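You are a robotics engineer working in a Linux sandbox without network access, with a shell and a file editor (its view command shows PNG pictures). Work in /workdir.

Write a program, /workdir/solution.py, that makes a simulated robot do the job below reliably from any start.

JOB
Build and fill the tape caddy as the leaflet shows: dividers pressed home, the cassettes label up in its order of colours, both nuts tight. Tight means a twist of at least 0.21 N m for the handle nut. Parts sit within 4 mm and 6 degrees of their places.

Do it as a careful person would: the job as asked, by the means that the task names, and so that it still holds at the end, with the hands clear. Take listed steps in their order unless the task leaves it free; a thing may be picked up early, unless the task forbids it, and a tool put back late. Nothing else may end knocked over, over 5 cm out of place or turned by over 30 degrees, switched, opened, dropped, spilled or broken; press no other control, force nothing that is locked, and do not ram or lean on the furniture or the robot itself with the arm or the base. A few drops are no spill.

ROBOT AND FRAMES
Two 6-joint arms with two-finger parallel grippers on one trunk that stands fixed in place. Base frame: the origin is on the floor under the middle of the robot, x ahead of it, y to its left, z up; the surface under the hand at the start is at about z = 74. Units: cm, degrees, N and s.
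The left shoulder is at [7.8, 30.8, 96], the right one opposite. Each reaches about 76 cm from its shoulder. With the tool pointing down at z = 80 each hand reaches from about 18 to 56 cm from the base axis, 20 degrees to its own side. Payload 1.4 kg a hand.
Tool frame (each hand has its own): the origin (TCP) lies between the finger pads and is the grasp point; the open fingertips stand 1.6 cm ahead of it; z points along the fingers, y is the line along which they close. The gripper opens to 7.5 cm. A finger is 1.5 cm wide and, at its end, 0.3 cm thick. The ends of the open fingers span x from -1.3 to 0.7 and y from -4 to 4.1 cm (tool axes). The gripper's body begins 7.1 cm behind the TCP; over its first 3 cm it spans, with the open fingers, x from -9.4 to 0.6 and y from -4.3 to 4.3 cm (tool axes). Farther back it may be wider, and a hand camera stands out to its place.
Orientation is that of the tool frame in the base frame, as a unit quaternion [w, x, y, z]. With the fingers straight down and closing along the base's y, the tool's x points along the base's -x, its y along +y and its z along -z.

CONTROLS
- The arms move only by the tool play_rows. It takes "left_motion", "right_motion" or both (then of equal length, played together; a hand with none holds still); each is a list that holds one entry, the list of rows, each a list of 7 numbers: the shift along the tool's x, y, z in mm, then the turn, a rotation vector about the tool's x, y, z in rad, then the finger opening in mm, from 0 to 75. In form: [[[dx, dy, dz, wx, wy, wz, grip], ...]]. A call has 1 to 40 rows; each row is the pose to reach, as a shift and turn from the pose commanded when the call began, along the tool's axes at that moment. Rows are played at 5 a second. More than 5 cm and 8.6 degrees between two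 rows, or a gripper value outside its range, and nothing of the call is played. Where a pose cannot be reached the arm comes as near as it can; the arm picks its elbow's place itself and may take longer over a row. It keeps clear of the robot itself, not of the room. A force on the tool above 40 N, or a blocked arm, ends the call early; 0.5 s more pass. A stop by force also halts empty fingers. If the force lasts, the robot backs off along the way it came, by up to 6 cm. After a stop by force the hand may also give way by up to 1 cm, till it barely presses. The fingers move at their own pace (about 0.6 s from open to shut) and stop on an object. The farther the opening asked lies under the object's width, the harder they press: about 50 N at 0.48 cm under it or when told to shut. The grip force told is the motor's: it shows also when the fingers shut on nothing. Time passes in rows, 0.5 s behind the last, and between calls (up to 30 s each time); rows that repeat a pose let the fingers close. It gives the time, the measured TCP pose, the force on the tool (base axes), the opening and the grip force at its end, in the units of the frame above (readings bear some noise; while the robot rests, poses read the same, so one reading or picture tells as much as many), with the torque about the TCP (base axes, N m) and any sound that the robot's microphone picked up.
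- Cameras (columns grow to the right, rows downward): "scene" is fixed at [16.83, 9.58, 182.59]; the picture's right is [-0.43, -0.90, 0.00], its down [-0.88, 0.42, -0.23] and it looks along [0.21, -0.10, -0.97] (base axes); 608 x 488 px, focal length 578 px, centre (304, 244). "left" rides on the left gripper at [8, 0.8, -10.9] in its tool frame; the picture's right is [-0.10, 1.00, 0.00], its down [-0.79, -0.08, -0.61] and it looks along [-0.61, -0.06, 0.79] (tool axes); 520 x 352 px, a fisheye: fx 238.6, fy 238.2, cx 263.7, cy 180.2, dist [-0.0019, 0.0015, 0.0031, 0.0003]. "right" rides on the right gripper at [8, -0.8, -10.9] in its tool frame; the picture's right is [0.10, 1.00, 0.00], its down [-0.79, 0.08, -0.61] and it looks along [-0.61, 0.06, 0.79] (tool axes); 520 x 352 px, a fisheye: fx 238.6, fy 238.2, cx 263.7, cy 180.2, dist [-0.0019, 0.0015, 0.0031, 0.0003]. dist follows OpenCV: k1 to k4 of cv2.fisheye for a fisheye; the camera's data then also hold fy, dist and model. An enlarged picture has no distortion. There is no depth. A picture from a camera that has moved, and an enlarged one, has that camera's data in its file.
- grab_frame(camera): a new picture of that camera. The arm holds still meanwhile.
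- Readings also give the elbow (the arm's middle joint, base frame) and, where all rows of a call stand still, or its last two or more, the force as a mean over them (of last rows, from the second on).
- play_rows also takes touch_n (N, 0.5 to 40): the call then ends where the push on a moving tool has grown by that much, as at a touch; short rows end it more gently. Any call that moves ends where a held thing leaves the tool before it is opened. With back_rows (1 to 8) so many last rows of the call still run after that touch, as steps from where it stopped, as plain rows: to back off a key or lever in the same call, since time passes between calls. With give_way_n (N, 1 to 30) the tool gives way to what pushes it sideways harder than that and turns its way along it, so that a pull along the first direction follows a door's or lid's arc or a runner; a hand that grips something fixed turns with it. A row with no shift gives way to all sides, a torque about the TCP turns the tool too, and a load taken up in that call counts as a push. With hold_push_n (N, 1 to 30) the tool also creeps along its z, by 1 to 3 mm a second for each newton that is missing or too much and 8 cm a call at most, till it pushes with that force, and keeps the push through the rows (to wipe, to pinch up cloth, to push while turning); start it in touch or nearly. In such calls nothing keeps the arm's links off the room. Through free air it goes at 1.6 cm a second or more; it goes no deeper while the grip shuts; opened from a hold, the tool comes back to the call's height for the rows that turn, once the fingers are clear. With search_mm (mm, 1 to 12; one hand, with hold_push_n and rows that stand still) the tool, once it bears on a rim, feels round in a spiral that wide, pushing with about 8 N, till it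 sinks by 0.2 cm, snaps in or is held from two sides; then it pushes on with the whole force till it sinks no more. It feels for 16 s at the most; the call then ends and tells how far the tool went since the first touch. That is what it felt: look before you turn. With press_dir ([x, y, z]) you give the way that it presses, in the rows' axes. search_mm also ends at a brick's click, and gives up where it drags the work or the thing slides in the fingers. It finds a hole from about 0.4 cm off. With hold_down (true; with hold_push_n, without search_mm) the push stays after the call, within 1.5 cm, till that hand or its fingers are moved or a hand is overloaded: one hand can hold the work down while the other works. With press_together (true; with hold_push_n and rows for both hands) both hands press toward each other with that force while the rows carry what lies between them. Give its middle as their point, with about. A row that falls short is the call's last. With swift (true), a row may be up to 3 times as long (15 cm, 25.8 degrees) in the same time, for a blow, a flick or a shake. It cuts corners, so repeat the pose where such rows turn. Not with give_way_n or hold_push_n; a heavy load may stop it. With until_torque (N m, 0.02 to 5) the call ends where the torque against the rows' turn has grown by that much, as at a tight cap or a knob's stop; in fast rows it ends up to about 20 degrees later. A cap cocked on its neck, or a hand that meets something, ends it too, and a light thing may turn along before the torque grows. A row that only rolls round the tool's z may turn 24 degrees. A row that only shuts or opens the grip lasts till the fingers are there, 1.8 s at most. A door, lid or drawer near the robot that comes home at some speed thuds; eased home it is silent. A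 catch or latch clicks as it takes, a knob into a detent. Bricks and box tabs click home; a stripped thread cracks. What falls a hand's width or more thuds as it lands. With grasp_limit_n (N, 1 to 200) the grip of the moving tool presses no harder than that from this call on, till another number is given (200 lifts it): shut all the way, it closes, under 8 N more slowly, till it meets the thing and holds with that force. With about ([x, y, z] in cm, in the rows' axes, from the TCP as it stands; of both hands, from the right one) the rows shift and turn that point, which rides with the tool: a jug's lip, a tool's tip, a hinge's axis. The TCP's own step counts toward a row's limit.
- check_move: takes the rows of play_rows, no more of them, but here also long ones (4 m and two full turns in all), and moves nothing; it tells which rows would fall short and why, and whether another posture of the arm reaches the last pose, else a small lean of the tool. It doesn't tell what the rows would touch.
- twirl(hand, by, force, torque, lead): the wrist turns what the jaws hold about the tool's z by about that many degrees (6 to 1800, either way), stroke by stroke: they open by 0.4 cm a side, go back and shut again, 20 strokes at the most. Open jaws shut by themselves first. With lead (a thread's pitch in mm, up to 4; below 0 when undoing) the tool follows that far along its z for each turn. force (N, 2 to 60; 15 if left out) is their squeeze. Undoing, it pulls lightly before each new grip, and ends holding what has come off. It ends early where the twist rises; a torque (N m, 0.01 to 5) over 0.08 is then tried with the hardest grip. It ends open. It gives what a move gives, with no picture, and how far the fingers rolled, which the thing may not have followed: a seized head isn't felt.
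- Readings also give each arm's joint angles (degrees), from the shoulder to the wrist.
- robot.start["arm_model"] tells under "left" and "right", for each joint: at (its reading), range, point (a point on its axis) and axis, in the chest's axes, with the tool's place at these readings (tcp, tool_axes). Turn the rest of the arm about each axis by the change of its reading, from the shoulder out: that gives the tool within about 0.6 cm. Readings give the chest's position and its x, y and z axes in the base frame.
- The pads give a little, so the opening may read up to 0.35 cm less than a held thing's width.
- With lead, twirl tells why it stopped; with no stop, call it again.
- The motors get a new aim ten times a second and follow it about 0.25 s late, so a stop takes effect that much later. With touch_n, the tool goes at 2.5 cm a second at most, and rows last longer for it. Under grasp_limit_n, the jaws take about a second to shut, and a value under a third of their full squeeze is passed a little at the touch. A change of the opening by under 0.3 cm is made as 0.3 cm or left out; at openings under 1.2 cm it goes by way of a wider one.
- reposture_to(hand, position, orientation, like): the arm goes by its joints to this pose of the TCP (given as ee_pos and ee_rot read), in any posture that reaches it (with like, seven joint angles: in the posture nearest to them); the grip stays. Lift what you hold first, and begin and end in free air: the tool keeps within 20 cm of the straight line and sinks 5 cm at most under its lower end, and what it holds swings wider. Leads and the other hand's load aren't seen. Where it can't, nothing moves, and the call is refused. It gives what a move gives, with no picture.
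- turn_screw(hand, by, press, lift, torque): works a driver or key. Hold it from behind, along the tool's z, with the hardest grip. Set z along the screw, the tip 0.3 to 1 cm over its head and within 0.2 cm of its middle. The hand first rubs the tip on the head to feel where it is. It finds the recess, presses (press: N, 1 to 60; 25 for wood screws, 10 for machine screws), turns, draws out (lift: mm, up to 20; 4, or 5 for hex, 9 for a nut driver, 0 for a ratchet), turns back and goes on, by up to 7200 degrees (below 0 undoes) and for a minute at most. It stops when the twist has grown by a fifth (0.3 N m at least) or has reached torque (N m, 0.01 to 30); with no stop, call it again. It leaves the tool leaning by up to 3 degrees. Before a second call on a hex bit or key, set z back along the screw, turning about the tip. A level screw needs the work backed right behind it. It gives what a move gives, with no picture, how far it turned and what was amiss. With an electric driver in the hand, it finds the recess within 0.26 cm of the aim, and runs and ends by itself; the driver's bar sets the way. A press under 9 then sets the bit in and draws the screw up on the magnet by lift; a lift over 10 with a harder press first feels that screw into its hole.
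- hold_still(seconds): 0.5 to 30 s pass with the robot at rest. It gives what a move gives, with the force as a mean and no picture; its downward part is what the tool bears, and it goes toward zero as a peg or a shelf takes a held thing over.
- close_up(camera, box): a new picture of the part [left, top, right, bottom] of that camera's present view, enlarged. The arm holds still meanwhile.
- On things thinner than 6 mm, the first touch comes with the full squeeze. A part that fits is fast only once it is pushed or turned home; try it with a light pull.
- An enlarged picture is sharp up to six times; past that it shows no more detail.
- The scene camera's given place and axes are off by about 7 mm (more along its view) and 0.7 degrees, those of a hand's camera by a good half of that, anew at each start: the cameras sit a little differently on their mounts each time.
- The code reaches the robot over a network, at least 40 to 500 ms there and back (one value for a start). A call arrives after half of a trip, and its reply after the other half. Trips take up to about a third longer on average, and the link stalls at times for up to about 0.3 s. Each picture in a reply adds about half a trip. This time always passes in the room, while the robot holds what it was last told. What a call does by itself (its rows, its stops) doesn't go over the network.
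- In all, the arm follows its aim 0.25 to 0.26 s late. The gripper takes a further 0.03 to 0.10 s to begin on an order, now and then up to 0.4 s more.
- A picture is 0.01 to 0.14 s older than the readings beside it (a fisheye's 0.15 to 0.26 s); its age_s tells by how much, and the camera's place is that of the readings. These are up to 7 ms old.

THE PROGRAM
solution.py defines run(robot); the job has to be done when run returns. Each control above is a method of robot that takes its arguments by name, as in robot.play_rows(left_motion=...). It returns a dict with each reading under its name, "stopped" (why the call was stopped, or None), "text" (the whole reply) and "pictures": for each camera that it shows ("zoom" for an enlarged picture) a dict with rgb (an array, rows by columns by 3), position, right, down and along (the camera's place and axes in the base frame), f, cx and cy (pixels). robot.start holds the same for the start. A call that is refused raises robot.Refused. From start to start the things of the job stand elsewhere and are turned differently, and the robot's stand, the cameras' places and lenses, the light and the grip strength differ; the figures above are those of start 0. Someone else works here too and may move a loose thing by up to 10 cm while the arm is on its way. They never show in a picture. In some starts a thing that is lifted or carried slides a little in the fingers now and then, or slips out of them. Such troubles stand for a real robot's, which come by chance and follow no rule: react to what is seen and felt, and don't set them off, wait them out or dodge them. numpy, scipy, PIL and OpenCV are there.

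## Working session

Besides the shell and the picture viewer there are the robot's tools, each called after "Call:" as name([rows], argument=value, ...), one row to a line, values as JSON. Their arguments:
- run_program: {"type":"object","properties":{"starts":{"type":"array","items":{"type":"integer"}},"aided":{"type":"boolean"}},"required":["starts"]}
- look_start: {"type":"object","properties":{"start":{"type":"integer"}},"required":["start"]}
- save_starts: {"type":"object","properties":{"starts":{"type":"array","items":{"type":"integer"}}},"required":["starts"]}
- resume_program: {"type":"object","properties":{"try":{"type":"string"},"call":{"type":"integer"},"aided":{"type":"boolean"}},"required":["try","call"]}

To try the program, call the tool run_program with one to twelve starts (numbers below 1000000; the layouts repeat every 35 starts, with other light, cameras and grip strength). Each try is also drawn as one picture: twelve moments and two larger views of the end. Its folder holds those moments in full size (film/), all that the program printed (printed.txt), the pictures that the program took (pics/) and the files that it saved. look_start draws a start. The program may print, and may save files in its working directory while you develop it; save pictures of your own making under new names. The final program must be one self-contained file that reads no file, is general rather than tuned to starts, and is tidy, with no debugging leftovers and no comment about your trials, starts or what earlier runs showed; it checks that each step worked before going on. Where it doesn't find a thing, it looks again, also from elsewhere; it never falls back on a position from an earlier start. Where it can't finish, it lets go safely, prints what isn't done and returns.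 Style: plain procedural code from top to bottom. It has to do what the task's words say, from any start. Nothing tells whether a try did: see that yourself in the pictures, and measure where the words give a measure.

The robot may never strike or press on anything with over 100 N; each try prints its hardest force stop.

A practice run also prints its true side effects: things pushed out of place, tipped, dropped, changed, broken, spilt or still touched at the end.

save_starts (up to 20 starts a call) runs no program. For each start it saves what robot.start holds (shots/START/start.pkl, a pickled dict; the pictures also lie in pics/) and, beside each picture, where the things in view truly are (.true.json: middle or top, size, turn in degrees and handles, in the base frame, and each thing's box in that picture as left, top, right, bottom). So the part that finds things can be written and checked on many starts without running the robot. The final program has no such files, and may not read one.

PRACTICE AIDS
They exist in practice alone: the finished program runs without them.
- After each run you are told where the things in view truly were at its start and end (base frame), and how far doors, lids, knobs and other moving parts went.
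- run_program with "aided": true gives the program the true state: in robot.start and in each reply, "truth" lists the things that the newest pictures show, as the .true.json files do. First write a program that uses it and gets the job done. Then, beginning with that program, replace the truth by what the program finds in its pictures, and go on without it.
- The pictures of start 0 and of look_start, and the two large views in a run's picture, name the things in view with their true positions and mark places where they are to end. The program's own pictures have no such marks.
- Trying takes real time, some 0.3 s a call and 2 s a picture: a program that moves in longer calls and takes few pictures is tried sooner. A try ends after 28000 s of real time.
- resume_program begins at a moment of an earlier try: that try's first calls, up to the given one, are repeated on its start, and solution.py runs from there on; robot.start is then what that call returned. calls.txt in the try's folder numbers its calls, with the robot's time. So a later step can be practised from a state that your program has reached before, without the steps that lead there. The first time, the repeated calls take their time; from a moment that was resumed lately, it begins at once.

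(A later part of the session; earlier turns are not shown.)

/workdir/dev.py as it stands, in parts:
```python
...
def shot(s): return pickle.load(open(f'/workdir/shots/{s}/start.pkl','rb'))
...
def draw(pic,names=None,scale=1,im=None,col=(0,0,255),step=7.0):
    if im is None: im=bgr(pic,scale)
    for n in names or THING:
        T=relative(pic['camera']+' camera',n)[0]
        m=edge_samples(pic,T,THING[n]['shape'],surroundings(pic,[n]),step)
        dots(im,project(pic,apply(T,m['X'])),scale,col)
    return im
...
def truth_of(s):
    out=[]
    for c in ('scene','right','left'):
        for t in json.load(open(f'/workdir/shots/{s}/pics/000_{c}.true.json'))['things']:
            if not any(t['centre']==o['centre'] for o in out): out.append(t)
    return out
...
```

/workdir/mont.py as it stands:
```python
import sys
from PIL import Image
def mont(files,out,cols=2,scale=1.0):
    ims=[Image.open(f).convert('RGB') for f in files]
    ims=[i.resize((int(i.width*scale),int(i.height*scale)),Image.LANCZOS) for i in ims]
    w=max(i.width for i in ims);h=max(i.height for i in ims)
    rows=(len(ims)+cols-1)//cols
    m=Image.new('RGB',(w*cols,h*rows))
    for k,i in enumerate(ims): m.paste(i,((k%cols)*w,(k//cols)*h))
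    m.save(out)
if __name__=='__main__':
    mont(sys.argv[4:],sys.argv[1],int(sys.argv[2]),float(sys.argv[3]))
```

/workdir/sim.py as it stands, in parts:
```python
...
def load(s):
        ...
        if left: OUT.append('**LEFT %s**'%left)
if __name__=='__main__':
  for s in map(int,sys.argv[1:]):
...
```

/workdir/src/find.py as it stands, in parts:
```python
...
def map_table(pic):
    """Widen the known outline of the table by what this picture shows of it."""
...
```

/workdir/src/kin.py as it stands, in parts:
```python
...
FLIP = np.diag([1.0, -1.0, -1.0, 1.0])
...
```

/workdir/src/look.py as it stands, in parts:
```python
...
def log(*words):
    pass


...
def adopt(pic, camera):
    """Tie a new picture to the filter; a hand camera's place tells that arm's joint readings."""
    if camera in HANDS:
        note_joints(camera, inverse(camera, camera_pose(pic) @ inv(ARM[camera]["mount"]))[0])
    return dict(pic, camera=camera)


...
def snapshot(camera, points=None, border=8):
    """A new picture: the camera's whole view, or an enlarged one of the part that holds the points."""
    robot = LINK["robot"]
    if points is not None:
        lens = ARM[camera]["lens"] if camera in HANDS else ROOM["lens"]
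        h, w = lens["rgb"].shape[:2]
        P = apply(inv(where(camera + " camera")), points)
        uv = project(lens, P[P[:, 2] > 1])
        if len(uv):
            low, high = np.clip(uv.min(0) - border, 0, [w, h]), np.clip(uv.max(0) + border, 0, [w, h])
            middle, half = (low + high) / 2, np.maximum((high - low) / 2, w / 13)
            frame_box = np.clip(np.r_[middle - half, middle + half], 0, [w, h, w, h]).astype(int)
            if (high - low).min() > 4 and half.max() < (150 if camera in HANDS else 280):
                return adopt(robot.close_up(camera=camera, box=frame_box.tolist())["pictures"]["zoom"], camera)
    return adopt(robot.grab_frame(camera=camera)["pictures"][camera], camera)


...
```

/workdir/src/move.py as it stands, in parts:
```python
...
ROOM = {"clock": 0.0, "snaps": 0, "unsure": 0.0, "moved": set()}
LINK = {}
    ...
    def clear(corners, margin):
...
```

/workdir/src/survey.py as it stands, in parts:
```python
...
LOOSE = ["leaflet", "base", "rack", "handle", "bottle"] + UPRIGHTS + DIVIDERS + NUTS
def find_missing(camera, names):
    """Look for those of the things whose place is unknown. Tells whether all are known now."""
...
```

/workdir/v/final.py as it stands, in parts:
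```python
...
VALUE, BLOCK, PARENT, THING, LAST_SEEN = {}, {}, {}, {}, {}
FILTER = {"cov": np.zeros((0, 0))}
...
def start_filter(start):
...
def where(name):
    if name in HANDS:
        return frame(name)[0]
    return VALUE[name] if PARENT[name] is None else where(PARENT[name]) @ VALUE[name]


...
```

```bash
cd /workdir; cat > ev.sh <<'E'
for d in "$@"; do echo "== $d"; grep -E "SETBACK|BLOCKED|LOST|FAILED|LEFT|CRASH|ODD|ANCHOR|ADRIFT|NO ROUTE|SHIFTED|RELOCATE|confirm|ASIDE|SHUT|not workable|ORDER|STROKE|DRAG|HOOK|FLIP [^d]" runs/$d/log.txt | grep -v "'heard': 'snap'" | sed "s/; the commanded pose is now the measured one//; s/ORDER \['green', 'red', 'blue', 'yellow', 'purple', 'orange', 'black'\]/ORDER ok/" | cut -c1-150; done
E
chmod +x ev.sh; ./ev.sh 031_start36 031_start39 031_start43 031_start54 031_start40; grep -v track runs/031_start53/log.txt | cut -c1-230 | head -90
```

```text
== 031_start36
[48 78s 12] ORDER ok missing []
[48 78s 12] SHUT IN nut 2
[48 78s 13] ASIDE PLAN nut 2 [('right', 2.9, [37.5, 7.5, 74.8])]
[53 85s 14] not workable
[54 85s 15] ASIDE PLAN nut 2 [('right', 2.9, [37.5, 9.0, 74.8])]
[59 92s 16] not workable
[60 92s 17] ASIDE PLAN nut 2 []
[61 92s 18] ASIDE PLAN nut 2 []
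[62 92s 18] HOOK nut 2 [-2.   -0.65  0.  ] None
[264 390s 39] BLOCKED divider 4 1.23
[354 509s 46] BLOCKED divider 6 1.21
[466 656s 57] NO ROUTE right
[605 855s 67] SHUT IN nut 2
[605 855s 67] HOOK nut 2 [-2.04 -2.33  0.  ] None
[721 997s 73] SHUT IN nut 2
[721 997s 73] HOOK nut 2 [-2.04 -2.33  0.  ] None
[767 1049s 76] ASIDE [0.16 0.29]
[767 1049s 76] BLOCKED green 0.788
[789 1073s 78] SHUT IN nut 2
[789 1073s 78] HOOK nut 2 [-2.04 -2.33  0.  ] None
[824 1114s 81] BLOCKED red 3.89
[861 1151s 83] SHUT IN nut 2
[861 1151s 83] HOOK nut 2 [-2.04 -2.33  0.  ] None
[898 1196s 86] BLOCKED blue 3.95
[939 1236s 89] SHUT IN nut 2
[939 1236s 89] HOOK nut 2 [-2.04 -2.33  0.  ] None
[977 1283s 92] BLOCKED yellow 3.84
[1021 1324s 95] SHUT IN nut 2
[1021 1324s 95] HOOK nut 2 [-2.04 -2.33  0.  ] None
[1088 1398s 99] SHUT IN nut 2
[1088 1398s 99] HOOK nut 2 [-2.04 -2.33  0.  ] None
[1147 1468s 104] SHUT IN nut 2
[1147 1468s 104] HOOK nut 2 [-2.04 -2.33  0.  ] None
[1230 1574s 110] BLOCKED black 0.319
[1257 1604s 112] SHUT IN nut 2
[1257 1604s 112] HOOK nut 2 [-2.04 -2.33  0.  ] None
[1352 1719s 119] STROKE left 110 -0.819 [-0.57  0.    1.37]
[1586 2080s 124] FAILED nut 2
[1587 2080s 126] HOOK nut 2 [-2.04 -2.33  0.  ] None
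[1587 2080s 126] FAILED nut 2
[1588 2080s 129] HOOK nut 2 [-2.04 -2.33  0.  ] None
[1588 2080s 129] FAILED nut 2
[1588 2080s 129] LEFT ['nut 2']
== 031_start39
[171 228s 37] ORDER ok missing ['divider 6']
[422 643s 58] play_rows ODD {'stopped': 'stopped in row 5 (right hand): the arm was blocked'}
[592 923s 71] BLOCKED divider 5 0.844
[693 1062s 86] FAILED divider 6
[779 1175s 100] FAILED divider 6
[860 1285s 112] FAILED divider 6
[860 1285s 112] LEFT ['divider 6']
== 031_start43
[42 75s 12] ORDER ok missing []
[50 93s 18] NO ROUTE right
[125 225s 25] BLOCKED divider 5 1.1
[205 347s 30] play_rows ODD {'stopped': 'stopped in row 7 (left hand): the held thing left the tool'}
[207 349s 30] LOST divider 1
[207 349s 30] SETBACK pick
[213 359s 32] confirm divider 1 True
[626 993s 62] play_rows ODD {'stopped': 'stopped in row 7 (right hand): the held thing left the tool', 'heard': 'thud'}
[628 995s 63] NO ROUTE right
[628 995s 63] LOST upright 1
[628 995s 63] SETBACK fit
[634 1006s 65] confirm upright 1 True
[639 1014s 66] LOST upright 1
[647 1028s 69] confirm upright 1 True
[1064 1581s 98] BLOCKED orange 3.97
[1096 1613s 100] ASIDE [-0.04 -0.29]
[1096 1613s 100] BLOCKED orange 0.57
[1114 1634s 102] ASIDE [-0.   -0.34]
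[1114 1634s 102] BLOCKED orange 0.381
[1126 1648s 102] BLOCKED orange 0.296
[1135 1658s 102] BLOCKED orange 0.442
[1311 1884s 117] STROKE left 130 -0.423 [-0.71  0.    0.97]
[1583 2360s 127] STROKE right 150 -0.94 [-0.54  0.    1.19]
== 031_start54
[49 89s 13] ORDER ok missing []
[49 89s 14] SHUT IN nut 2
[49 89s 14] ASIDE PLAN nut 2 [('right', 2.9, [48.0, -31.5, 74.8])]
[70 127s 16] play_rows ODD {'stopped': 'stopped in row 23 (right hand): the held thing left the tool', 'heard': 'thud'}
[72 129s 16] NO ROUTE right
[72 129s 16] LOST nut 2
[78 139s 18] confirm nut 2 True
[78 139s 21] ASIDE PLAN nut 2 [('right', 2.9, [34.5, -43.5, 74.8])]
[421 638s 51] SETBACK pick
[531 788s 58] BLOCKED upright 2 13.5
[645 956s 64] play_rows ODD {'stopped': 'stopped in row 9 (left hand): the held thing left the tool'}
[647 958s 64] LOST green
[647 958s 64] SETBACK pick
[658 976s 70] confirm green True
[701 1027s 72] BLOCKED green 0.37
[1137 1585s 103] STROKE left 170 -0.966 [-0.46  0.    1.37]
[1352 1963s 109] STROKE right 200 -0.996 [-0.09  0.    1.25]
== 031_start40
[45 62s 13] ORDER ok missing []
[120 165s 20] BLOCKED divider 1 1.19
[138 183s 21] BLOCKED divider 1 1.12
[151 199s 21] BLOCKED divider 1 1.14
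[438 584s 45] play_rows ODD {'stopped': 'stopped in row 16 (right hand): the held thing left the tool', 'heard': 'thud'}
[441 590s 45] NO ROUTE right
[441 590s 45] LOST divider 6
[447 597s 47] confirm divider 6 True
[564 755s 54] SHUT IN handle
[564 755s 55] ASIDE PLAN handle [('left', 2.6, [40.5, 3.0, 74.8])]
[571 764s 57] ASIDE PLAN handle [('right', 2.6, [42.0, -48.0, 74.8])]
[575 776s 58] LOST handle
[581 785s 60] confirm handle True
[581 785s 61] ASIDE PLAN handle [('left', 2.6, [40.5, 3.0, 74.8])]
[607 821s 63] SHUT IN bottle
[607 821s 63] ASIDE PLAN bottle [('left', 3.0, [37.5, -16.5, 77.7])]
[1111 1407s 96] BLOCKED orange 3.6
[1284 1598s 107] play_rows ODD {'stopped': 'stopped in row 6 (left hand): the held thing left the tool'}
[1286 1599s 107] LOST nut 1
[1286 1599s 107] SETBACK pick
[1293 1610s 109] confirm nut 1 True
[1332 1651s 112] STROKE left 140 -0.94 [-0.34  0.    1.34]
[1554 2008s 118] STROKE right 120 -0.866 [-0.5   0.    1.42]
[3 6s 1] guesses leaflet [(852.2, 0.8, [84.0, 9.3, 87.2], 0.03), (626.7, 0.61, [88.1, 10.8, 87.2], 0.03), (585.0, 0.54, [88.8, 12.7, 87.2], 0.03), (579.0, 0.52, [92.8, -0.2, 87.2], 0.03)]
[4 6s 1] guesses leaflet [(764.8, 0.72, [83.6, 1.0, 87.2], 0.03)]
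[4 6s 1] marks leaflet [0.75]
[4 6s 1] guesses base [(369.6, 0.85, [52.0, 7.0, 74.0], 0.03), (367.9, 0.84, [52.7, 8.0, 74.0], 0.03), (193.9, 0.45, [52.2, 17.0, 74.0], 0.03)]
[5 6s 2] guesses base [(375.0, 0.86, [51.9, 8.7, 74.0], 0.03)]
[5 6s 2] marks base [0.29 0.81]
[5 6s 2] guesses rack []
[5 6s 2] guesses handle [(65.6, 0.88, [40.6, 0.5, 74.8], 0.03), (53.0, 0.74, [103.4, 56.3, 75.3], 0.03), (50.2, 0.69, [103.4, 48.7, 75.3], 0.03), (48.2, 0.69, [103.4, 61.5, 75.3], 0.03)]
[6 6s 3] guesses handle [(71.1, 0.96, [40.7, 0.3, 74.8], 0.03), (47.3, 0.93, [40.9, 0.3, 75.3], 0.03)]
[6 6s 3] marks handle [1.  0.4]
[6 6s 3] guesses bottle [(16.7, 0.81, [49.5, 35.3, 75.5], 0.03), (15.9, 0.79, [45.5, 34.0, 75.5], 0.03), (11.3, 0.75, [51.0, 35.4, 77.7], 0.03), (10.7, 0.72, [56.4, -18.9, 77.7], 0.03)]
[7 6s 3] guesses bottle [(16.8, 0.82, [49.7, 35.4, 75.5], 0.03), (12.1, 0.81, [50.8, 35.4, 77.7], 0.03)]
[7 6s 3] marks bottle [0.3  0.21]
[8 6s 4] guesses bottle [(17.0, 0.82, [49.7, 35.3, 75.5], 0.03), (12.2, 0.81, [50.9, 35.4, 77.7], 0.03)]
[8 6s 4] marks bottle [0.23 0.23]
[9 6s 4] guesses bottle [(11.1, 0.74, [56.3, -18.8, 77.7], 0.03)]
[9 6s 4] marks bottle [0.82]
[9 6s 4] guesses upright [(27.5, 0.8, [41.4, -42.7, 79.2], 0.03), (26.0, 0.83, [54.3, -24.1, 79.2], 0.03)]
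[10 6s 4] guesses upright [(29.7, 0.86, [41.5, -42.9, 79.2], 0.03), (13.3, 0.41, [42.0, -44.6, 76.8], 0.03)]
[10 6s 4] marks upright 1 [0.92 0.09]
[10 6s 4] holes upright 1 1 0.893 [1.04 1.05] False True None
[10 6s 5] guesses upright [(26.1, 0.83, [53.9, -24.0, 79.2], 0.03)]
[11 6s 5] guesses upright [(29.8, 0.95, [54.3, -24.0, 79.2], 0.03), (12.0, 0.32, [52.9, -25.2, 76.8], 0.03)]
[11 6s 5] marks upright 2 [0.98 0.12]
[11 6s 5] holes upright 2 1 0.932 [1.   1.01] False True None
[11 6s 5] guesses divider [(21.8, 0.92, [35.5, -31.7, 74.7], 0.03), (21.7, 0.9, [35.1, -20.3, 74.7], 0.03), (20.6, 0.84, [67.6, -9.8, 74.7], 0.03), (17.9, 0.74, [45.4, -25.8, 74.7], 0.03)]
[12 6s 6] guesses divider [(23.5, 0.99, [35.5, -31.8, 74.7], 0.03), (12.2, 0.86, [35.4, -31.3, 75.9], 0.03), (10.9, 0.86, [35.2, -31.5, 77.0], 0.03)]
[12 6s 6] marks divider 1 [0.98 0.19]
[12 6s 6] guesses divider [(21.7, 0.9, [35.1, -20.2, 74.7], 0.03), (20.6, 0.84, [67.6, -9.8, 74.7], 0.03), (17.9, 0.74, [45.4, -25.8, 74.7], 0.03), (17.8, 0.88, [102.7, 56.3, 75.9], 0.03)]
[13 6s 6] guesses divider [(24.1, 0.99, [35.1, -20.4, 74.7], 0.03), (12.3, 0.91, [35.1, -20.1, 75.9], 0.03), (9.5, 0.87, [34.7, -21.0, 77.0], 0.03)]
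[13 6s 6] marks divider 2 [0.97 0.15]
[13 6s 6] guesses divider [(20.6, 0.84, [67.6, -9.8, 74.7], 0.03), (17.9, 0.74, [45.5, -25.7, 74.7], 0.03), (17.8, 0.88, [102.8, 56.3, 75.9], 0.03), (17.6, 0.88, [102.6, 51.2, 75.9], 0.03)]
[14 6s 7] guesses divider [(24.2, 0.99, [67.6, -9.8, 74.7], 0.03), (14.2, 0.89, [67.3, -9.5, 75.9], 0.03), (11.8, 0.87, [66.4, -10.3, 77.0], 0.03)]
[14 6s 7] marks divider 3 [0.98 0.31]
[14 6s 7] guesses divider [(17.9, 0.74, [45.4, -25.7, 74.7], 0.03), (17.8, 0.87, [102.7, 56.3, 75.9], 0.03), (17.6, 0.88, [102.6, 50.9, 75.9], 0.03), (17.0, 0.84, [102.5, 48.2, 75.9], 0.03)]
[15 6s 7] guesses divider [(22.8, 0.94, [45.4, -25.9, 74.7], 0.03), (12.2, 0.82, [45.2, -25.5, 75.9], 0.03), (10.2, 0.82, [45.7, -25.3, 77.0], 0.03)]
[15 6s 7] marks divider 4 [0.95 0.12]
[15 6s 8] guesses divider [(17.8, 0.88, [102.7, 56.4, 75.9], 0.03), (17.5, 0.87, [102.6, 51.6, 75.9], 0.03), (17.0, 0.85, [102.5, 48.3, 75.9], 0.03), (16.7, 0.8, [102.6, 69.0, 75.9], 0.03)]
[16 6s 8] guesses divider [(19.6, 0.92, [103.1, 61.9, 75.9], 0.03), (16.2, 0.83, [102.6, 58.2, 77.0], 0.03)]
[16 6s 8] marks divider 5 [0.2 0.1]
[17 6s 8] guesses divider [(19.2, 0.92, [103.2, 47.3, 75.9], 0.03), (16.2, 0.84, [102.5, 57.2, 77.0], 0.03)]
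[17 6s 8] marks divider 5 [0.17 0.1 ]
[18 6s 8] guesses divider [(19.4, 0.94, [103.3, 43.2, 75.9], 0.03), (16.0, 0.83, [102.6, 54.0, 77.0], 0.03)]
[18 6s 8] marks divider 5 [0.17 0.1 ]
[19 6s 9] guesses divider [(19.8, 0.93, [103.1, 67.3, 75.9], 0.03), (16.6, 0.84, [102.5, 68.2, 77.0], 0.03)]
[19 6s 9] marks divider 5 [0.19 0.09]
[19 6s 9] guesses nut [(6.8, 0.94, [33.7, -5.1, 74.8], 0.03), (6.8, 0.94, [33.9, -4.9, 74.8], 0.03), (6.8, 0.93, [32.4, -6.6, 74.8], 0.03), (6.4, 0.9, [33.4, 2.2, 74.8], 0.03)]
[20 6s 9] guesses nut [(6.3, 0.87, [34.2, -4.7, 74.8], 0.03), (3.3, 0.87, [34.8, -5.3, 75.4], 0.03)]
[20 6s 9] marks nut 1 [0.13 0.19]
[21 6s 9] guesses nut [(5.9, 0.82, [32.8, 3.9, 74.8], 0.03), (3.0, 0.9, [33.3, 4.9, 75.4], 0.03)]
[21 6s 9] marks nut 1 [0.06 0.2 ]
[22 6s 10] guesses nut [(6.3, 0.84, [64.0, 16.3, 74.8], 0.03), (4.6, 0.91, [64.1, 16.4, 75.4], 0.03)]
[22 6s 10] marks nut 1 [0.95 0.27]
[22 6s 10] guesses nut [(6.8, 0.94, [33.6, -5.2, 74.8], 0.03), (6.8, 0.94, [33.4, -5.4, 74.8], 0.03), (6.8, 0.94, [32.7, -6.3, 74.8], 0.03), (6.4, 0.9, [33.5, 2.1, 74.8], 0.03)]
[23 6s 10] guesses nut [(6.3, 0.87, [34.1, -4.8, 74.8], 0.03), (3.3, 0.87, [34.8, -5.3, 75.4], 0.03)]
[23 6s 10] marks nut 2 [0.13 0.21]
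[24 6s 10] guesses nut [(5.9, 0.82, [33.6, 1.9, 74.8], 0.03), (3.0, 0.9, [33.4, 4.9, 75.4], 0.03)]
[24 6s 11] marks nut 2 [0.09 0.2 ]
[25 6s 11] guesses nut [(6.2, 0.82, [57.5, 34.2, 74.8], 0.03), (4.7, 0.9, [57.5, 34.2, 75.4], 0.03)]
[25 6s 11] marks nut 2 [0.95 0.26]
[27 26s 11] calibrate left 0.767 279 3.76 [-0.74 -3.23 -1.76 -3.98  2.15 -0.53]
[29 29s 11] calibrate left 0.868 310 8.21 [ 1.9   0.5   0.87  1.32 -2.09  0.58]
[31 33s 11] calibrate left 0.817 295 4.9 [ 0.24 -0.09 -0.25 -0.09 -0.18 -0.27]
[32 33s 12] guesses rack [(140.5, 0.38, [44.0, 45.3, 75.2], 0.03), (140.3, 0.38, [44.1, 45.3, 75.2], 0.03), (122.1, 0.32, [42.8, 43.5, 75.2], 0.03)]
[33 33s 12] guesses rack [(151.2, 0.43, [45.0, 50.1, 75.2], 0.03)]
[33 33s 12] marks rack [0.65]
[33 33s 12] guesses divider [(16.1, 0.66, [102.2, 53.3, 75.9], 0.03), (15.6, 0.64, [101.1, 49.2, 75.9], 0.03), (15.1, 0.62, [101.5, 56.7, 75.9], 0.03), (14.8, 0.61, [102.1, 62.1, 75.9], 0.03)]
[34 33s 13] guesses divider []
[34 33s 13] marks divider 5 []
[35 33s 13] guesses divider []
[35 33s 13] marks divider 5 []
[36 33s 13] guesses divider []
[36 33s 13] marks divider 5 []
[37 33s 13] guesses divider [(11.4, 0.47, [100.4, 60.6, 75.9], 0.03)]
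[37 33s 13] marks divider 5 [0.06]
[39 42s 13] calibrate left 0.894 360 4.25 [ 0.3   0.66  0.25 -0.13  0.05 -0.2 ]
[41 46s 13] calibrate left 0.899 298 4.03 [ 0.18 -0.07 -0.08 -0.16 -0.36  0.17]
[41 46s 13] mount left 1 [ 0.14 -0.14 12.68] [ 0.1  -0.33 12.9 ]
[43 51s 13] calibrate right 0.801 216 6.62 [ 0.08 -1.6  -3.84 -0.89 -3.46  0.69]
[45 54s 13] calibrate right 0.781 183 7.93 [-0.09  0.83  0.17  0.13  0.1  -0.11]
[49 67s 14] calibrate right 0.813 310 12 [-0.65  0.9   1.04  1.11  2.76 -0.98]
[50 67s 14] guesses divider [(18.9, 0.81, [32.6, -5.3, 74.7], 0.03), (18.6, 0.76, [102.0, 57.6, 75.9], 0.03), (17.6, 0.72, [101.7, 40.7, 75.9], 0.03), (17.4, 0.71, [101.9, 48.4, 75.9], 0.03)]
[51 67s 14] guesses divider [(23.1, 0.99, [32.5, -5.5, 74.7], 0.03), (14.9, 0.82, [32.0, -4.2, 75.9], 0.03), (11.1, 0.69, [31.7, -3.8, 77.0], 0.03)]
[51 67s 14] marks divider 5 [1.   0.37]
[51 67s 15] guesses divider [(17.7, 0.72, [101.9, 40.8, 75.9], 0.03), (17.4, 0.71, [102.1, 49.3, 75.9], 0.03), (17.1, 0.7, [102.1, 55.9, 75.9], 0.03), (16.8, 0.69, [102.2, 67.6, 75.9], 0.03)]
[52 67s 15] guesses divider [(12.2, 0.51, [99.4, 44.2, 75.9], 0.03)]
[52 67s 15] marks divider 6 [0.18]
[53 67s 15] guesses divider [(12.0, 0.49, [99.5, 46.9, 75.9], 0.03)]
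[53 67s 15] marks divider 6 [0.17]
[54 67s 15] guesses divider [(11.1, 0.47, [99.5, 59.6, 75.9], 0.03), (10.6, 0.68, [103.4, 60.4, 74.7], 0.03)]
```

```bash
cd /workdir && grep -vE "guesses" runs/031_start53/log.txt | tail -32 | cut -c1-200; ls runs/031_start53/pics | head -12; ls runs/031_start53/o*
```

```text
[57 73s 16] calibrate right 0.831 302 0.803 [-0.05  0.01 -0.03 -0.11  0.1   0.03]
[59 76s 16] calibrate right 0.834 332 5.06 [-0.31 -0.04  0.15 -0.01  0.16  0.12]
[59 76s 16] mount right 0.967 [-0.39 -0.18 14.47] [-0.5  -0.07 14.27]
[61 76s 16] marks divider 6 [0.17 0.1 ]
[62 76s 17] marks divider 6 [0.17 0.12]
[63 76s 17] marks divider 6 [0.2  0.09]
[66 81s 17] marks divider 6 [0.16]
[67 81s 18] marks divider 6 [0.11 0.16]
[68 81s 18] marks divider 6 [0.07 0.26]
[69 81s 18] marks divider 6 [0.2  0.18]
[74 91s 19] marks divider 6 [0.68 0.14]
[75 91s 19] marks divider 6 [0.68 0.18]
[79 100s 20] marks divider 6 [0.2 0.1]
[80 100s 20] marks divider 6 [0.19 0.12]
[83 104s 21] marks divider 6 [0.22 0.02]
[84 104s 21] marks divider 6 []
[87 108s 21] marks divider 6 []
[88 108s 21] marks divider 6 [0.16]
[89 108s 21] marks divider 6 [0.28]
[92 113s 22] marks divider 6 [0.11]
[93 113s 22] marks divider 6 []
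[94 113s 22] marks divider 6 [0.11]
[95 113s 22] marks divider 6 [0.15]
[98 119s 23] marks divider 6 [0.89 0.23]
[99 119s 23] track scene leaflet share 0.814 156 surprise 1.9 [ 0.04  0.    0.02  0.02 -0.02  0.09] 
[99 119s 23] colours leaflet ['green', 'red', 'blue', 'yellow', 'purple', 'orange', 'black'] [0.37 0.49 0.44 0.87 0.29 1.02 0.28] [4.13 3.62 2.8  2.2  3.11 2.7  2.42]
[100 119s 24] track scene rack share 0.799 159 surprise 668 [ 1.63 -0.05  0.05 -0.04  0.04  0.11] WIDE
[102 123s 24] track left rack share 0.912 523 surprise 164 [ 1.42 -0.04  0.06  0.21  0.16  0.14] WIDE
[105 130s 24] track left rack share 0.914 593 surprise 173 [ 1.36 -0.09  0.07  0.09  0.42  0.3 ] WIDE
[108 137s 25] track left rack share 0.911 605 surprise 166 [ 1.36 -0.21  0.05 -0.    0.43  0.37] WIDE
[108 137s 25] ORDER None missing []
[108 137s 25] checkpoint 
000_left.json
000_left.png
000_right.json
000_right.png
000_scene.json
000_scene.png
004_scene.json
004_scene.png
005_zoom.json
005_zoom.png
006_zoom.json
006_zoom.png
runs/031_start53/o0025.jpg
runs/031_start53/o0027.jpg
runs/031_start53/o0029.jpg
runs/031_start53/o0037.jpg
runs/031_start53/o0039.jpg
runs/031_start53/o0041.jpg
runs/031_start53/o0043.jpg
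runs/031_start53/o0045.jpg
runs/031_start53/o0055.jpg
runs/031_start53/o0057.jpg
runs/031_start53/o0059.jpg
runs/031_start53/o0063.jpg
runs/031_start53/o0069.jpg
runs/031_start53/o0071.jpg
runs/031_start53/o0075.jpg
runs/031_start53/o0080.jpg
runs/031_start53/o0084.jpg
runs/031_start53/o0089.jpg
runs/031_start53/o0095.jpg
runs/031_start53/o0098.jpg
runs/031_start53/o0099.jpg
runs/031_start53/o0100.jpg
runs/031_start53/o0102.jpg
runs/031_start53/o0105.jpg
runs/031_start53/o0108.jpg
```

View /workdir/runs/031_start53/film.png

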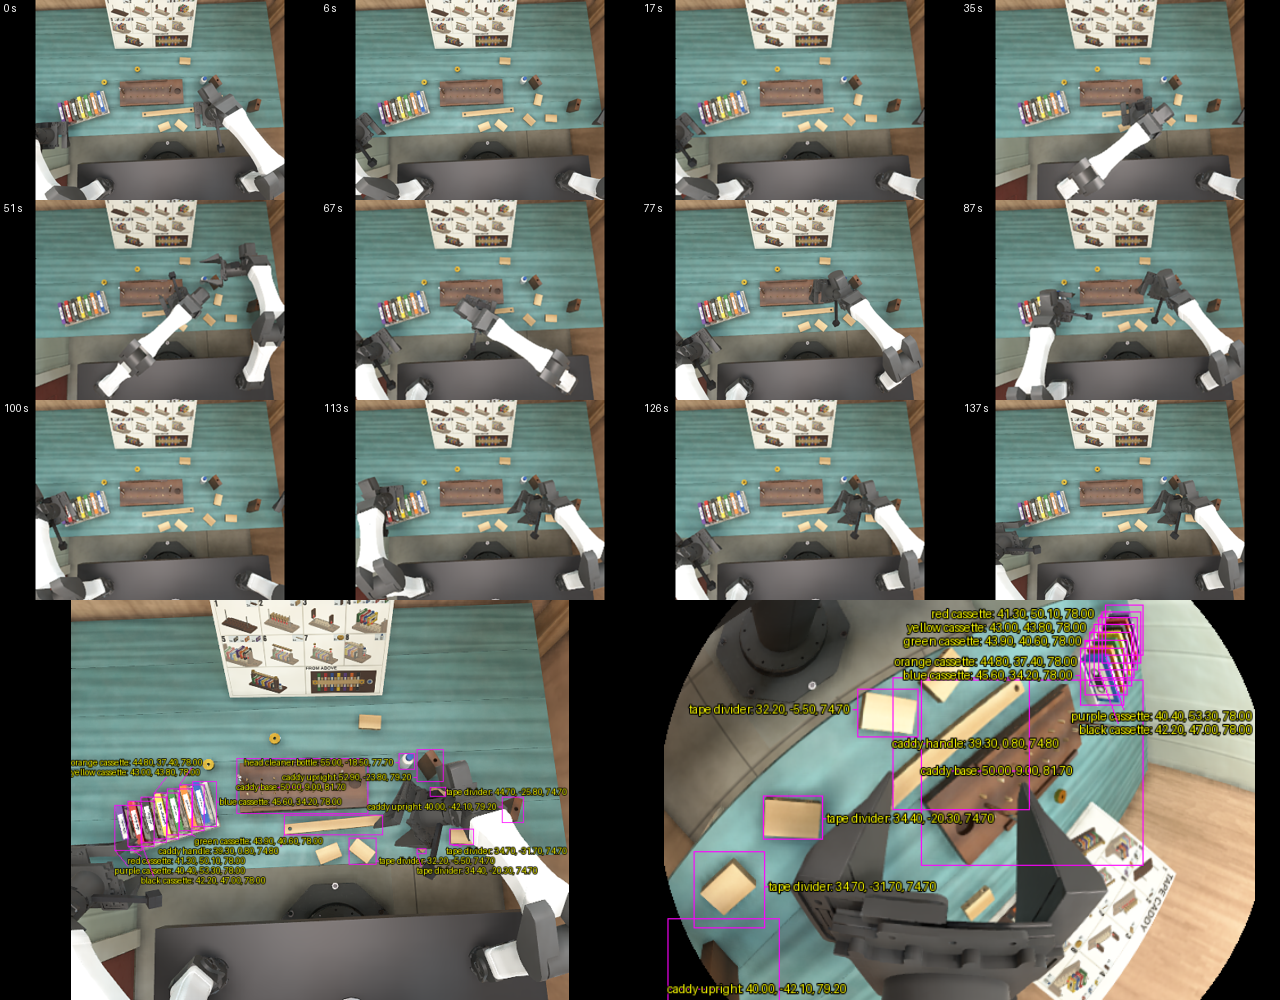

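```bash
cd /workdir && python mont.py v/a.png 2 1 runs/031_start53/o0025.jpg runs/031_start53/o0037.jpg runs/031_start53/o0100.jpg runs/031_start53/o0102.jpg
```

```text
(no output)
```

View /workdir/v/a.png

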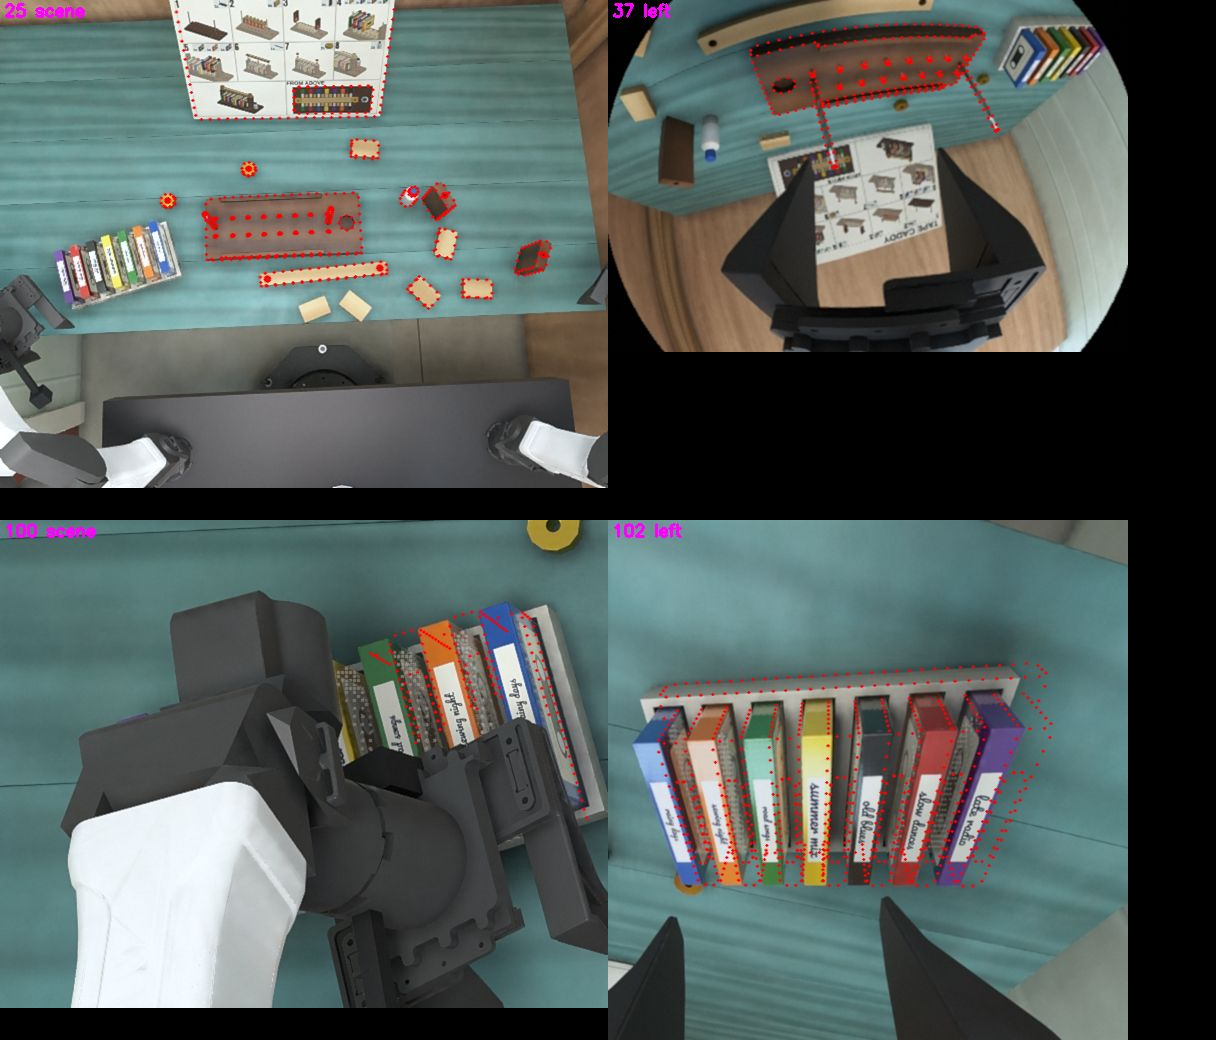

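View /workdir/runs/031_start39/film.png

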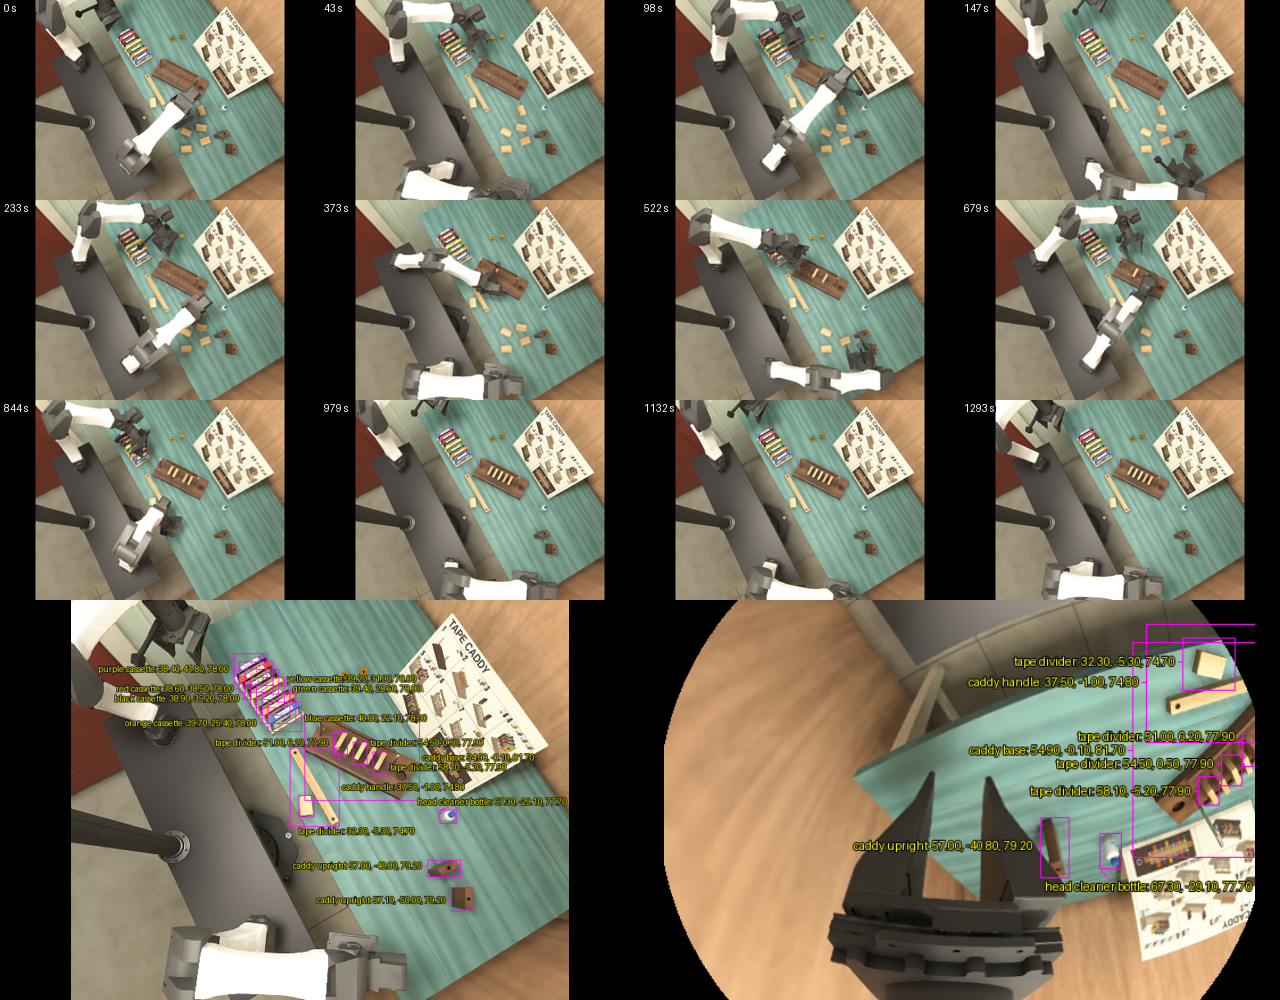

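```bash
cd /workdir && ls shots | sort -n | tr '\n' ' '; cat src/devtruth.py; python -c "
import json;d=json.load(open('shots/4/pics/000_scene.true.json'));print(d.keys());print(len(d['things']));print(d['things'][0]);print([t['name'] for t in d['things']])"; grep -l "find_in\|guesses" t*.py | tr '\n' ' '
```

```text
0 1 2 3 4 5 6 7 8 9 10 11 12 13 14 15 16 17 18 19 def add_truth(things,cm=0.1,deg=0.7):
    n={}
    for t in things:
        kind=t['name'].split()[-1]; col=t['name'].split()[0] if kind=='cassette' else None
        n[kind]=n.get(kind,0)+1
        name=col or (kind+' %d'%n[kind] if kind in('divider','upright') else kind)
        T=shift(t['centre'])@spin(t['yaw']*DEG)
        if kind=='base': T[2,3]=TABLE
        if t['tilt']==90: T=T@pose(rot([0,np.pi/2,0]),0*UP)
        if kind=='cassette': T[2,3]=78.05
        add_thing(name,T,level_cov(T,cm,deg,0.5 if kind=="cassette" else 0.03))
def goal_poses(kind,x):
    z=dict(divider=PLATE+1.9,upright=PLATE+5.25,cassette=PLATE+3.45,handle=PLATE+11.3,nut=ROD_TOP+0.55,bottle=0.8+3.7)[kind]
    yaws=np.arange(24)*15*DEG if kind in ROUND else (0,np.pi)
    G=[where('base')@shift([x,0,z])@spin(a) for a in yaws]
    if kind=='handle': G+=[g@pose(rot([np.pi,0,0]),0*UP) for g in G]
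    return G
dict_keys(['time_s', 'things'])
16
{'name': 'caddy base', 'centre': [54.7, -0.2, 81.7], 'size': [33.2, 13.2, 15.4], 'yaw': -59.0, 'tilt': 0, 'foot_top_z': [74.0, 89.4], 'box': [269, 164, 434, 269]}
['caddy base', 'caddy upright', 'caddy upright', 'caddy handle', 'head cleaner bottle', 'green cassette', 'red cassette', 'blue cassette', 'yellow cassette', 'purple cassette', 'orange cassette', 'black cassette', 'tape divider', 'tape divider', 'tape divider', 'tape divider']
t21.py t23.py 
```

Call:
save_starts(starts=[35,36,37,38,39,40,41,42,43,44,45,46,47,48,49,50,51,52,53,54])

```text
shots/35: start.pkl, pics/000_scene.true.json, pics/000_right.true.json, pics/000_left.true.json
shots/36: start.pkl, pics/000_scene.true.json, pics/000_right.true.json, pics/000_left.true.json
shots/37: start.pkl, pics/000_scene.true.json, pics/000_right.true.json, pics/000_left.true.json
shots/38: start.pkl, pics/000_scene.true.json, pics/000_right.true.json, pics/000_left.true.json
shots/39: start.pkl, pics/000_scene.true.json, pics/000_right.true.json, pics/000_left.true.json
shots/40: start.pkl, pics/000_scene.true.json, pics/000_right.true.json, pics/000_left.true.json
shots/41: start.pkl, pics/000_scene.true.json, pics/000_right.true.json, pics/000_left.true.json
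shots/42: start.pkl, pics/000_scene.true.json, pics/000_right.true.json, pics/000_left.true.json
shots/43: start.pkl, pics/000_scene.true.json, pics/000_right.true.json, pics/000_left.true.json
shots/44: start.pkl, pics/000_scene.true.json, pics/000_right.true.json, pics/000_left.true.json
shots/45: start.pkl, pics/000_scene.true.json, pics/000_right.true.json, pics/000_left.true.json
shots/46: start.pkl, pics/000_scene.true.json, pics/000_right.true.json, pics/000_left.true.json
shots/47: start.pkl, pics/000_scene.true.json, pics/000_right.true.json, pics/000_left.true.json
shots/48: start.pkl, pics/000_scene.true.json, pics/000_right.true.json, pics/000_left.true.json
shots/49: start.pkl, pics/000_scene.true.json, pics/000_right.true.json, pics/000_left.true.json
shots/50: start.pkl, pics/000_scene.true.json, pics/000_right.true.json, pics/000_left.true.json
shots/51: start.pkl, pics/000_scene.true.json, pics/000_right.true.json, pics/000_left.true.json
shots/52: start.pkl, pics/000_scene.true.json, pics/000_right.true.json, pics/000_left.true.json
shots/53: start.pkl, pics/000_scene.true.json, pics/000_right.true.json, pics/000_left.true.json
shots/54: start.pkl, pics/000_scene.true.json, pics/000_right.true.json, pics/000_left.true.json
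```

Call:
save_starts(starts=[70,71,72,73,74,75,76,77,78,79,80,81,82,83,84,85,86,87,88,89])

```text
shots/70: start.pkl, pics/000_scene.true.json, pics/000_right.true.json, pics/000_left.true.json
shots/71: start.pkl, pics/000_scene.true.json, pics/000_right.true.json, pics/000_left.true.json
shots/72: start.pkl, pics/000_scene.true.json, pics/000_right.true.json, pics/000_left.true.json
shots/73: start.pkl, pics/000_scene.true.json, pics/000_right.true.json, pics/000_left.true.json
shots/74: start.pkl, pics/000_scene.true.json, pics/000_right.true.json, pics/000_left.true.json
shots/75: start.pkl, pics/000_scene.true.json, pics/000_right.true.json, pics/000_left.true.json
shots/76: start.pkl, pics/000_scene.true.json, pics/000_right.true.json, pics/000_left.true.json
shots/77: start.pkl, pics/000_scene.true.json, pics/000_right.true.json, pics/000_left.true.json
shots/78: start.pkl, pics/000_scene.true.json, pics/000_right.true.json, pics/000_left.true.json
shots/79: start.pkl, pics/000_scene.true.json, pics/000_right.true.json, pics/000_left.true.json
shots/80: start.pkl, pics/000_scene.true.json, pics/000_right.true.json, pics/000_left.true.json
shots/81: start.pkl, pics/000_scene.true.json, pics/000_right.true.json, pics/000_left.true.json
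shots/82: start.pkl, pics/000_scene.true.json, pics/000_right.true.json, pics/000_left.true.json
shots/83: start.pkl, pics/000_scene.true.json, pics/000_right.true.json, pics/000_left.true.json
shots/84: start.pkl, pics/000_scene.true.json, pics/000_right.true.json, pics/000_left.true.json
shots/85: start.pkl, pics/000_scene.true.json, pics/000_right.true.json, pics/000_left.true.json
shots/86: start.pkl, pics/000_scene.true.json, pics/000_right.true.json, pics/000_left.true.json
shots/87: start.pkl, pics/000_scene.true.json, pics/000_right.true.json, pics/000_left.true.json
shots/88: start.pkl, pics/000_scene.true.json, pics/000_right.true.json, pics/000_left.true.json
shots/89: start.pkl, pics/000_scene.true.json, pics/000_right.true.json, pics/000_left.true.json
```

```bash
cd /workdir && export OMP_NUM_THREADS=1 OPENBLAS_NUM_THREADS=1 && cat > t84.py <<'E'
# finder benchmark on saved start pictures; close-ups are resampled from the same picture
exec(open('dev.py').read())
class Fake:
    def __init__(s,start): s.start=start; s.n=0
    def grab_frame(s,camera): return dict(pictures={camera:s.start['pictures'][camera]})
    def close_up(s,camera,box):
        s.n+=1; p=s.start['pictures'][camera]; h,w=p['rgb'].shape[:2]; l,t,r,b=box; k=min(w/(r-l),w/(b-t))
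        rgb=cv2.resize(np.ascontiguousarray(p['rgb'][t:b,l:r]),None,fx=k,fy=k,interpolation=cv2.INTER_CUBIC)
        return dict(pictures=dict(zoom=dict(p,rgb=rgb,f=p['f']*k,cx=(p['cx']-l)*k,cy=(p['cy']-t)*k)))
def log(*w):
    if os.environ.get('V'): print(*w)
def begin(s):
    st=shot(s)
    for d in (VALUE,BLOCK,PARENT,THING,LAST_SEEN): d.clear()
    FILTER['cov']=np.zeros((0,0)); [ROOM.pop(k) for k in list(ROOM) if k in('outline','sides') or 'tint' in k]
    LINK['robot']=Fake(st); start_filter(st); ROOM['lens']=st['pictures']['scene']; pic=adopt(ROOM['lens'],'scene'); map_table(pic); return pic
if __name__=='__main__':
  for s in map(int,sys.argv[1:]):
    pic=begin(s); t0=time.time(); find_missing('scene',LOOSE)
    bad=[]
    y=[t for t in truth_of(s) if t['name']=='yellow cassette']
    if y and 'rack' in THING and 'base' in THING:
        b=[t for t in truth_of(s) if t['name']=='caddy base'][0]
        bad=(where('rack')[:2,3]-where('base')[:2,3]-np.subtract(y[0]['centre'],b['centre'])[:2]).round(1)
    print(s,'zooms',LINK['robot'].n,'missing',[n for n in LOOSE if n not in THING],'rack off',bad,'t%.0f'%(time.time()-t0),flush=True)
    im=draw(pic); cv2.putText(im,str(s),(5,25),0,0.9,(255,0,255),2); cv2.imwrite(f'v/f{s}.jpg',im)
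E
(python t84.py $(seq 35 54) > v/a.txt & python t84.py $(seq 70 89) > v/b.txt; wait); cat v/a.txt v/b.txt | sed 's/divider /d/g; s/upright /u/g'
```

```text
35 zooms 15 missing ['rack', 'bottle', 'u1', 'u2', 'd3', 'd4', 'd5', 'd6', 'nut 1', 'nut 2'] rack off [] t5
36 zooms 23 missing ['rack', 'bottle', 'u2', 'd2', 'd3', 'd4', 'd5', 'd6', 'nut 1', 'nut 2'] rack off [] t7
37 zooms 22 missing ['rack', 'handle', 'bottle', 'u1', 'u2', 'd3', 'd4', 'd5', 'd6', 'nut 1', 'nut 2'] rack off [] t7
38 zooms 14 missing ['base', 'handle', 'u1', 'u2', 'd1', 'd2', 'd3', 'd4', 'd5', 'd6', 'nut 1', 'nut 2'] rack off [] t4
39 zooms 17 missing ['rack', 'handle', 'bottle', 'u2', 'd1', 'd2', 'd3', 'd4', 'd5', 'd6', 'nut 1', 'nut 2'] rack off [] t5
40 zooms 17 missing ['rack', 'bottle', 'u2', 'd4', 'd5', 'd6', 'nut 1', 'nut 2'] rack off [] t7
41 zooms 14 missing ['base', 'rack', 'handle', 'bottle', 'd2', 'd3', 'd4', 'd5', 'd6', 'nut 1', 'nut 2'] rack off [] t5
42 zooms 22 missing ['base', 'rack', 'handle', 'bottle', 'd3', 'd4', 'd5', 'd6', 'nut 1', 'nut 2'] rack off [] t8
43 zooms 13 missing ['rack', 'u2', 'd1', 'd2', 'd3', 'd4', 'd5', 'd6', 'nut 1', 'nut 2'] rack off [] t5
44 zooms 17 missing ['bottle', 'u2', 'd3', 'd4', 'd5', 'd6', 'nut 1', 'nut 2'] rack off [0.2 0.1] t7
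70 zooms 17 missing ['base', 'rack', 'handle', 'bottle', 'd1', 'd2', 'd3', 'd4', 'd5', 'd6', 'nut 1', 'nut 2'] rack off [] t5
71 zooms 21 missing ['handle', 'bottle', 'u1', 'u2', 'd4', 'd5', 'd6', 'nut 1', 'nut 2'] rack off [0.2 0. ] t7
72 zooms 18 missing ['rack', 'handle', 'bottle', 'u2', 'd1', 'd2', 'd3', 'd4', 'd5', 'd6', 'nut 1', 'nut 2'] rack off [] t6
73 zooms 24 missing ['handle', 'bottle', 'u1', 'u2', 'd4', 'd5', 'd6', 'nut 1', 'nut 2'] rack off [ 0.1 -0.2] t8
74 zooms 15 missing ['base', 'handle', 'bottle', 'd5', 'd6', 'nut 1', 'nut 2'] rack off [] t6
75 zooms 26 missing ['rack', 'handle', 'bottle', 'u2', 'd3', 'd4', 'd5', 'd6', 'nut 1', 'nut 2'] rack off [] t8
76 zooms 18 missing ['rack', 'bottle', 'u1', 'u2', 'd2', 'd3', 'd4', 'd5', 'd6', 'nut 1', 'nut 2'] rack off [] t7
77 zooms 23 missing ['base', 'handle', 'bottle', 'u2', 'd2', 'd3', 'd4', 'd5', 'd6', 'nut 1', 'nut 2'] rack off [] t8
78 zooms 19 missing ['handle', 'bottle', 'u1', 'u2', 'd1', 'd2', 'd3', 'd4', 'd5', 'd6', 'nut 1', 'nut 2'] rack off [ 0.1 -0.1] t6
79 zooms 13 missing ['leaflet', 'rack', 'u1', 'u2', 'd2', 'd3', 'd4', 'd5', 'd6', 'nut 1', 'nut 2'] rack off [] t5
80 zooms 13 missing ['base', 'handle', 'bottle', 'd1', 'd2', 'd3', 'd4', 'd5', 'd6', 'nut 1', 'nut 2'] rack off [] t5
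81 zooms 15 missing ['rack', 'bottle', 'u1', 'u2', 'd1', 'd2', 'd3', 'd4', 'd5', 'd6', 'nut 1', 'nut 2'] rack off [] t5
82 zooms 16 missing ['base', 'rack', 'handle', 'bottle', 'u1', 'u2', 'd1', 'd2', 'd3', 'd4', 'd5', 'd6', 'nut 1', 'nut 2'] rack off [] t5
83 zooms 17 missing ['base', 'handle', 'u1', 'u2', 'd2', 'd3', 'd4', 'd5', 'd6', 'nut 1', 'nut 2'] rack off [] t6
84 zooms 17 missing ['base', 'rack', 'handle', 'bottle', 'u1', 'u2', 'd2', 'd3', 'd4', 'd5', 'd6', 'nut 1', 'nut 2'] rack off [] t5
85 zooms 22 missing ['bottle', 'd2', 'd3', 'd4', 'd5', 'd6', 'nut 1', 'nut 2'] rack off [ 0.4 -0. ] t8
86 zooms 14 missing ['u2', 'd3', 'd4', 'd5', 'd6', 'nut 1', 'nut 2'] rack off [0.3 0. ] t7
87 zooms 23 missing ['handle', 'bottle', 'u1', 'u2', 'd2', 'd3', 'd4', 'd5', 'd6', 'nut 1', 'nut 2'] rack off [ 0.  -0.2] t8
88 zooms 17 missing ['base', 'rack', 'handle', 'bottle', 'd3', 'd4', 'd5', 'd6', 'nut 1', 'nut 2'] rack off [] t6
89 zooms 15 missing ['rack', 'bottle', 'u1', 'u2', 'd1', 'd2', 'd3', 'd4', 'd5', 'd6', 'nut 1', 'nut 2'] rack off [] t6Traceback (most recent call last):
  File "/workdir/t84.py", line 19, in <module>
    pic=begin(s); t0=time.time(); find_missing('scene',LOOSE)
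                                  ~~~~~~~~~~~~^^^^^^^^^^^^^^^
  File "/workdir/src/survey.py", line 16, in find_missing
    if name not in THING and name.split()[0] not in failed and not find_in(pic, name):
                                                                   ~~~~~~~^^^^^^^^^^^
  File "/workdir/src/find.py", line 239, in find_in
    for T, lean in found + guesses(pic, kind, name):
                           ~~~~~~~^^^^^^^^^^^^^^^^^
  File "/workdir/src/find.py", line 184, in guesses
    maps, found = evidence(pic, kind, colour), []
                  ~~~~~~~~^^^^^^^^^^^^^^^^^^^
  File "/workdir/src/find.py", line 79, in evidence
    beyond = (index < 0) & (table_margin(on_plane(pic, grid, TABLE + 1)) < -3)
                            ~~~~~~~~~~~~^^^^^^^^^^^^^^^^^^^^^^^^^^^^^^^^
  File "/workdir/src/find.py", line 65, in table_margin
    margin = -(P[..., :2] @ ROOM["sides"][:, :2].T + ROOM["sides"][:, 2]).max(-1)
                            ~~~~^^^^^^^^^
KeyError: 'sides'
```

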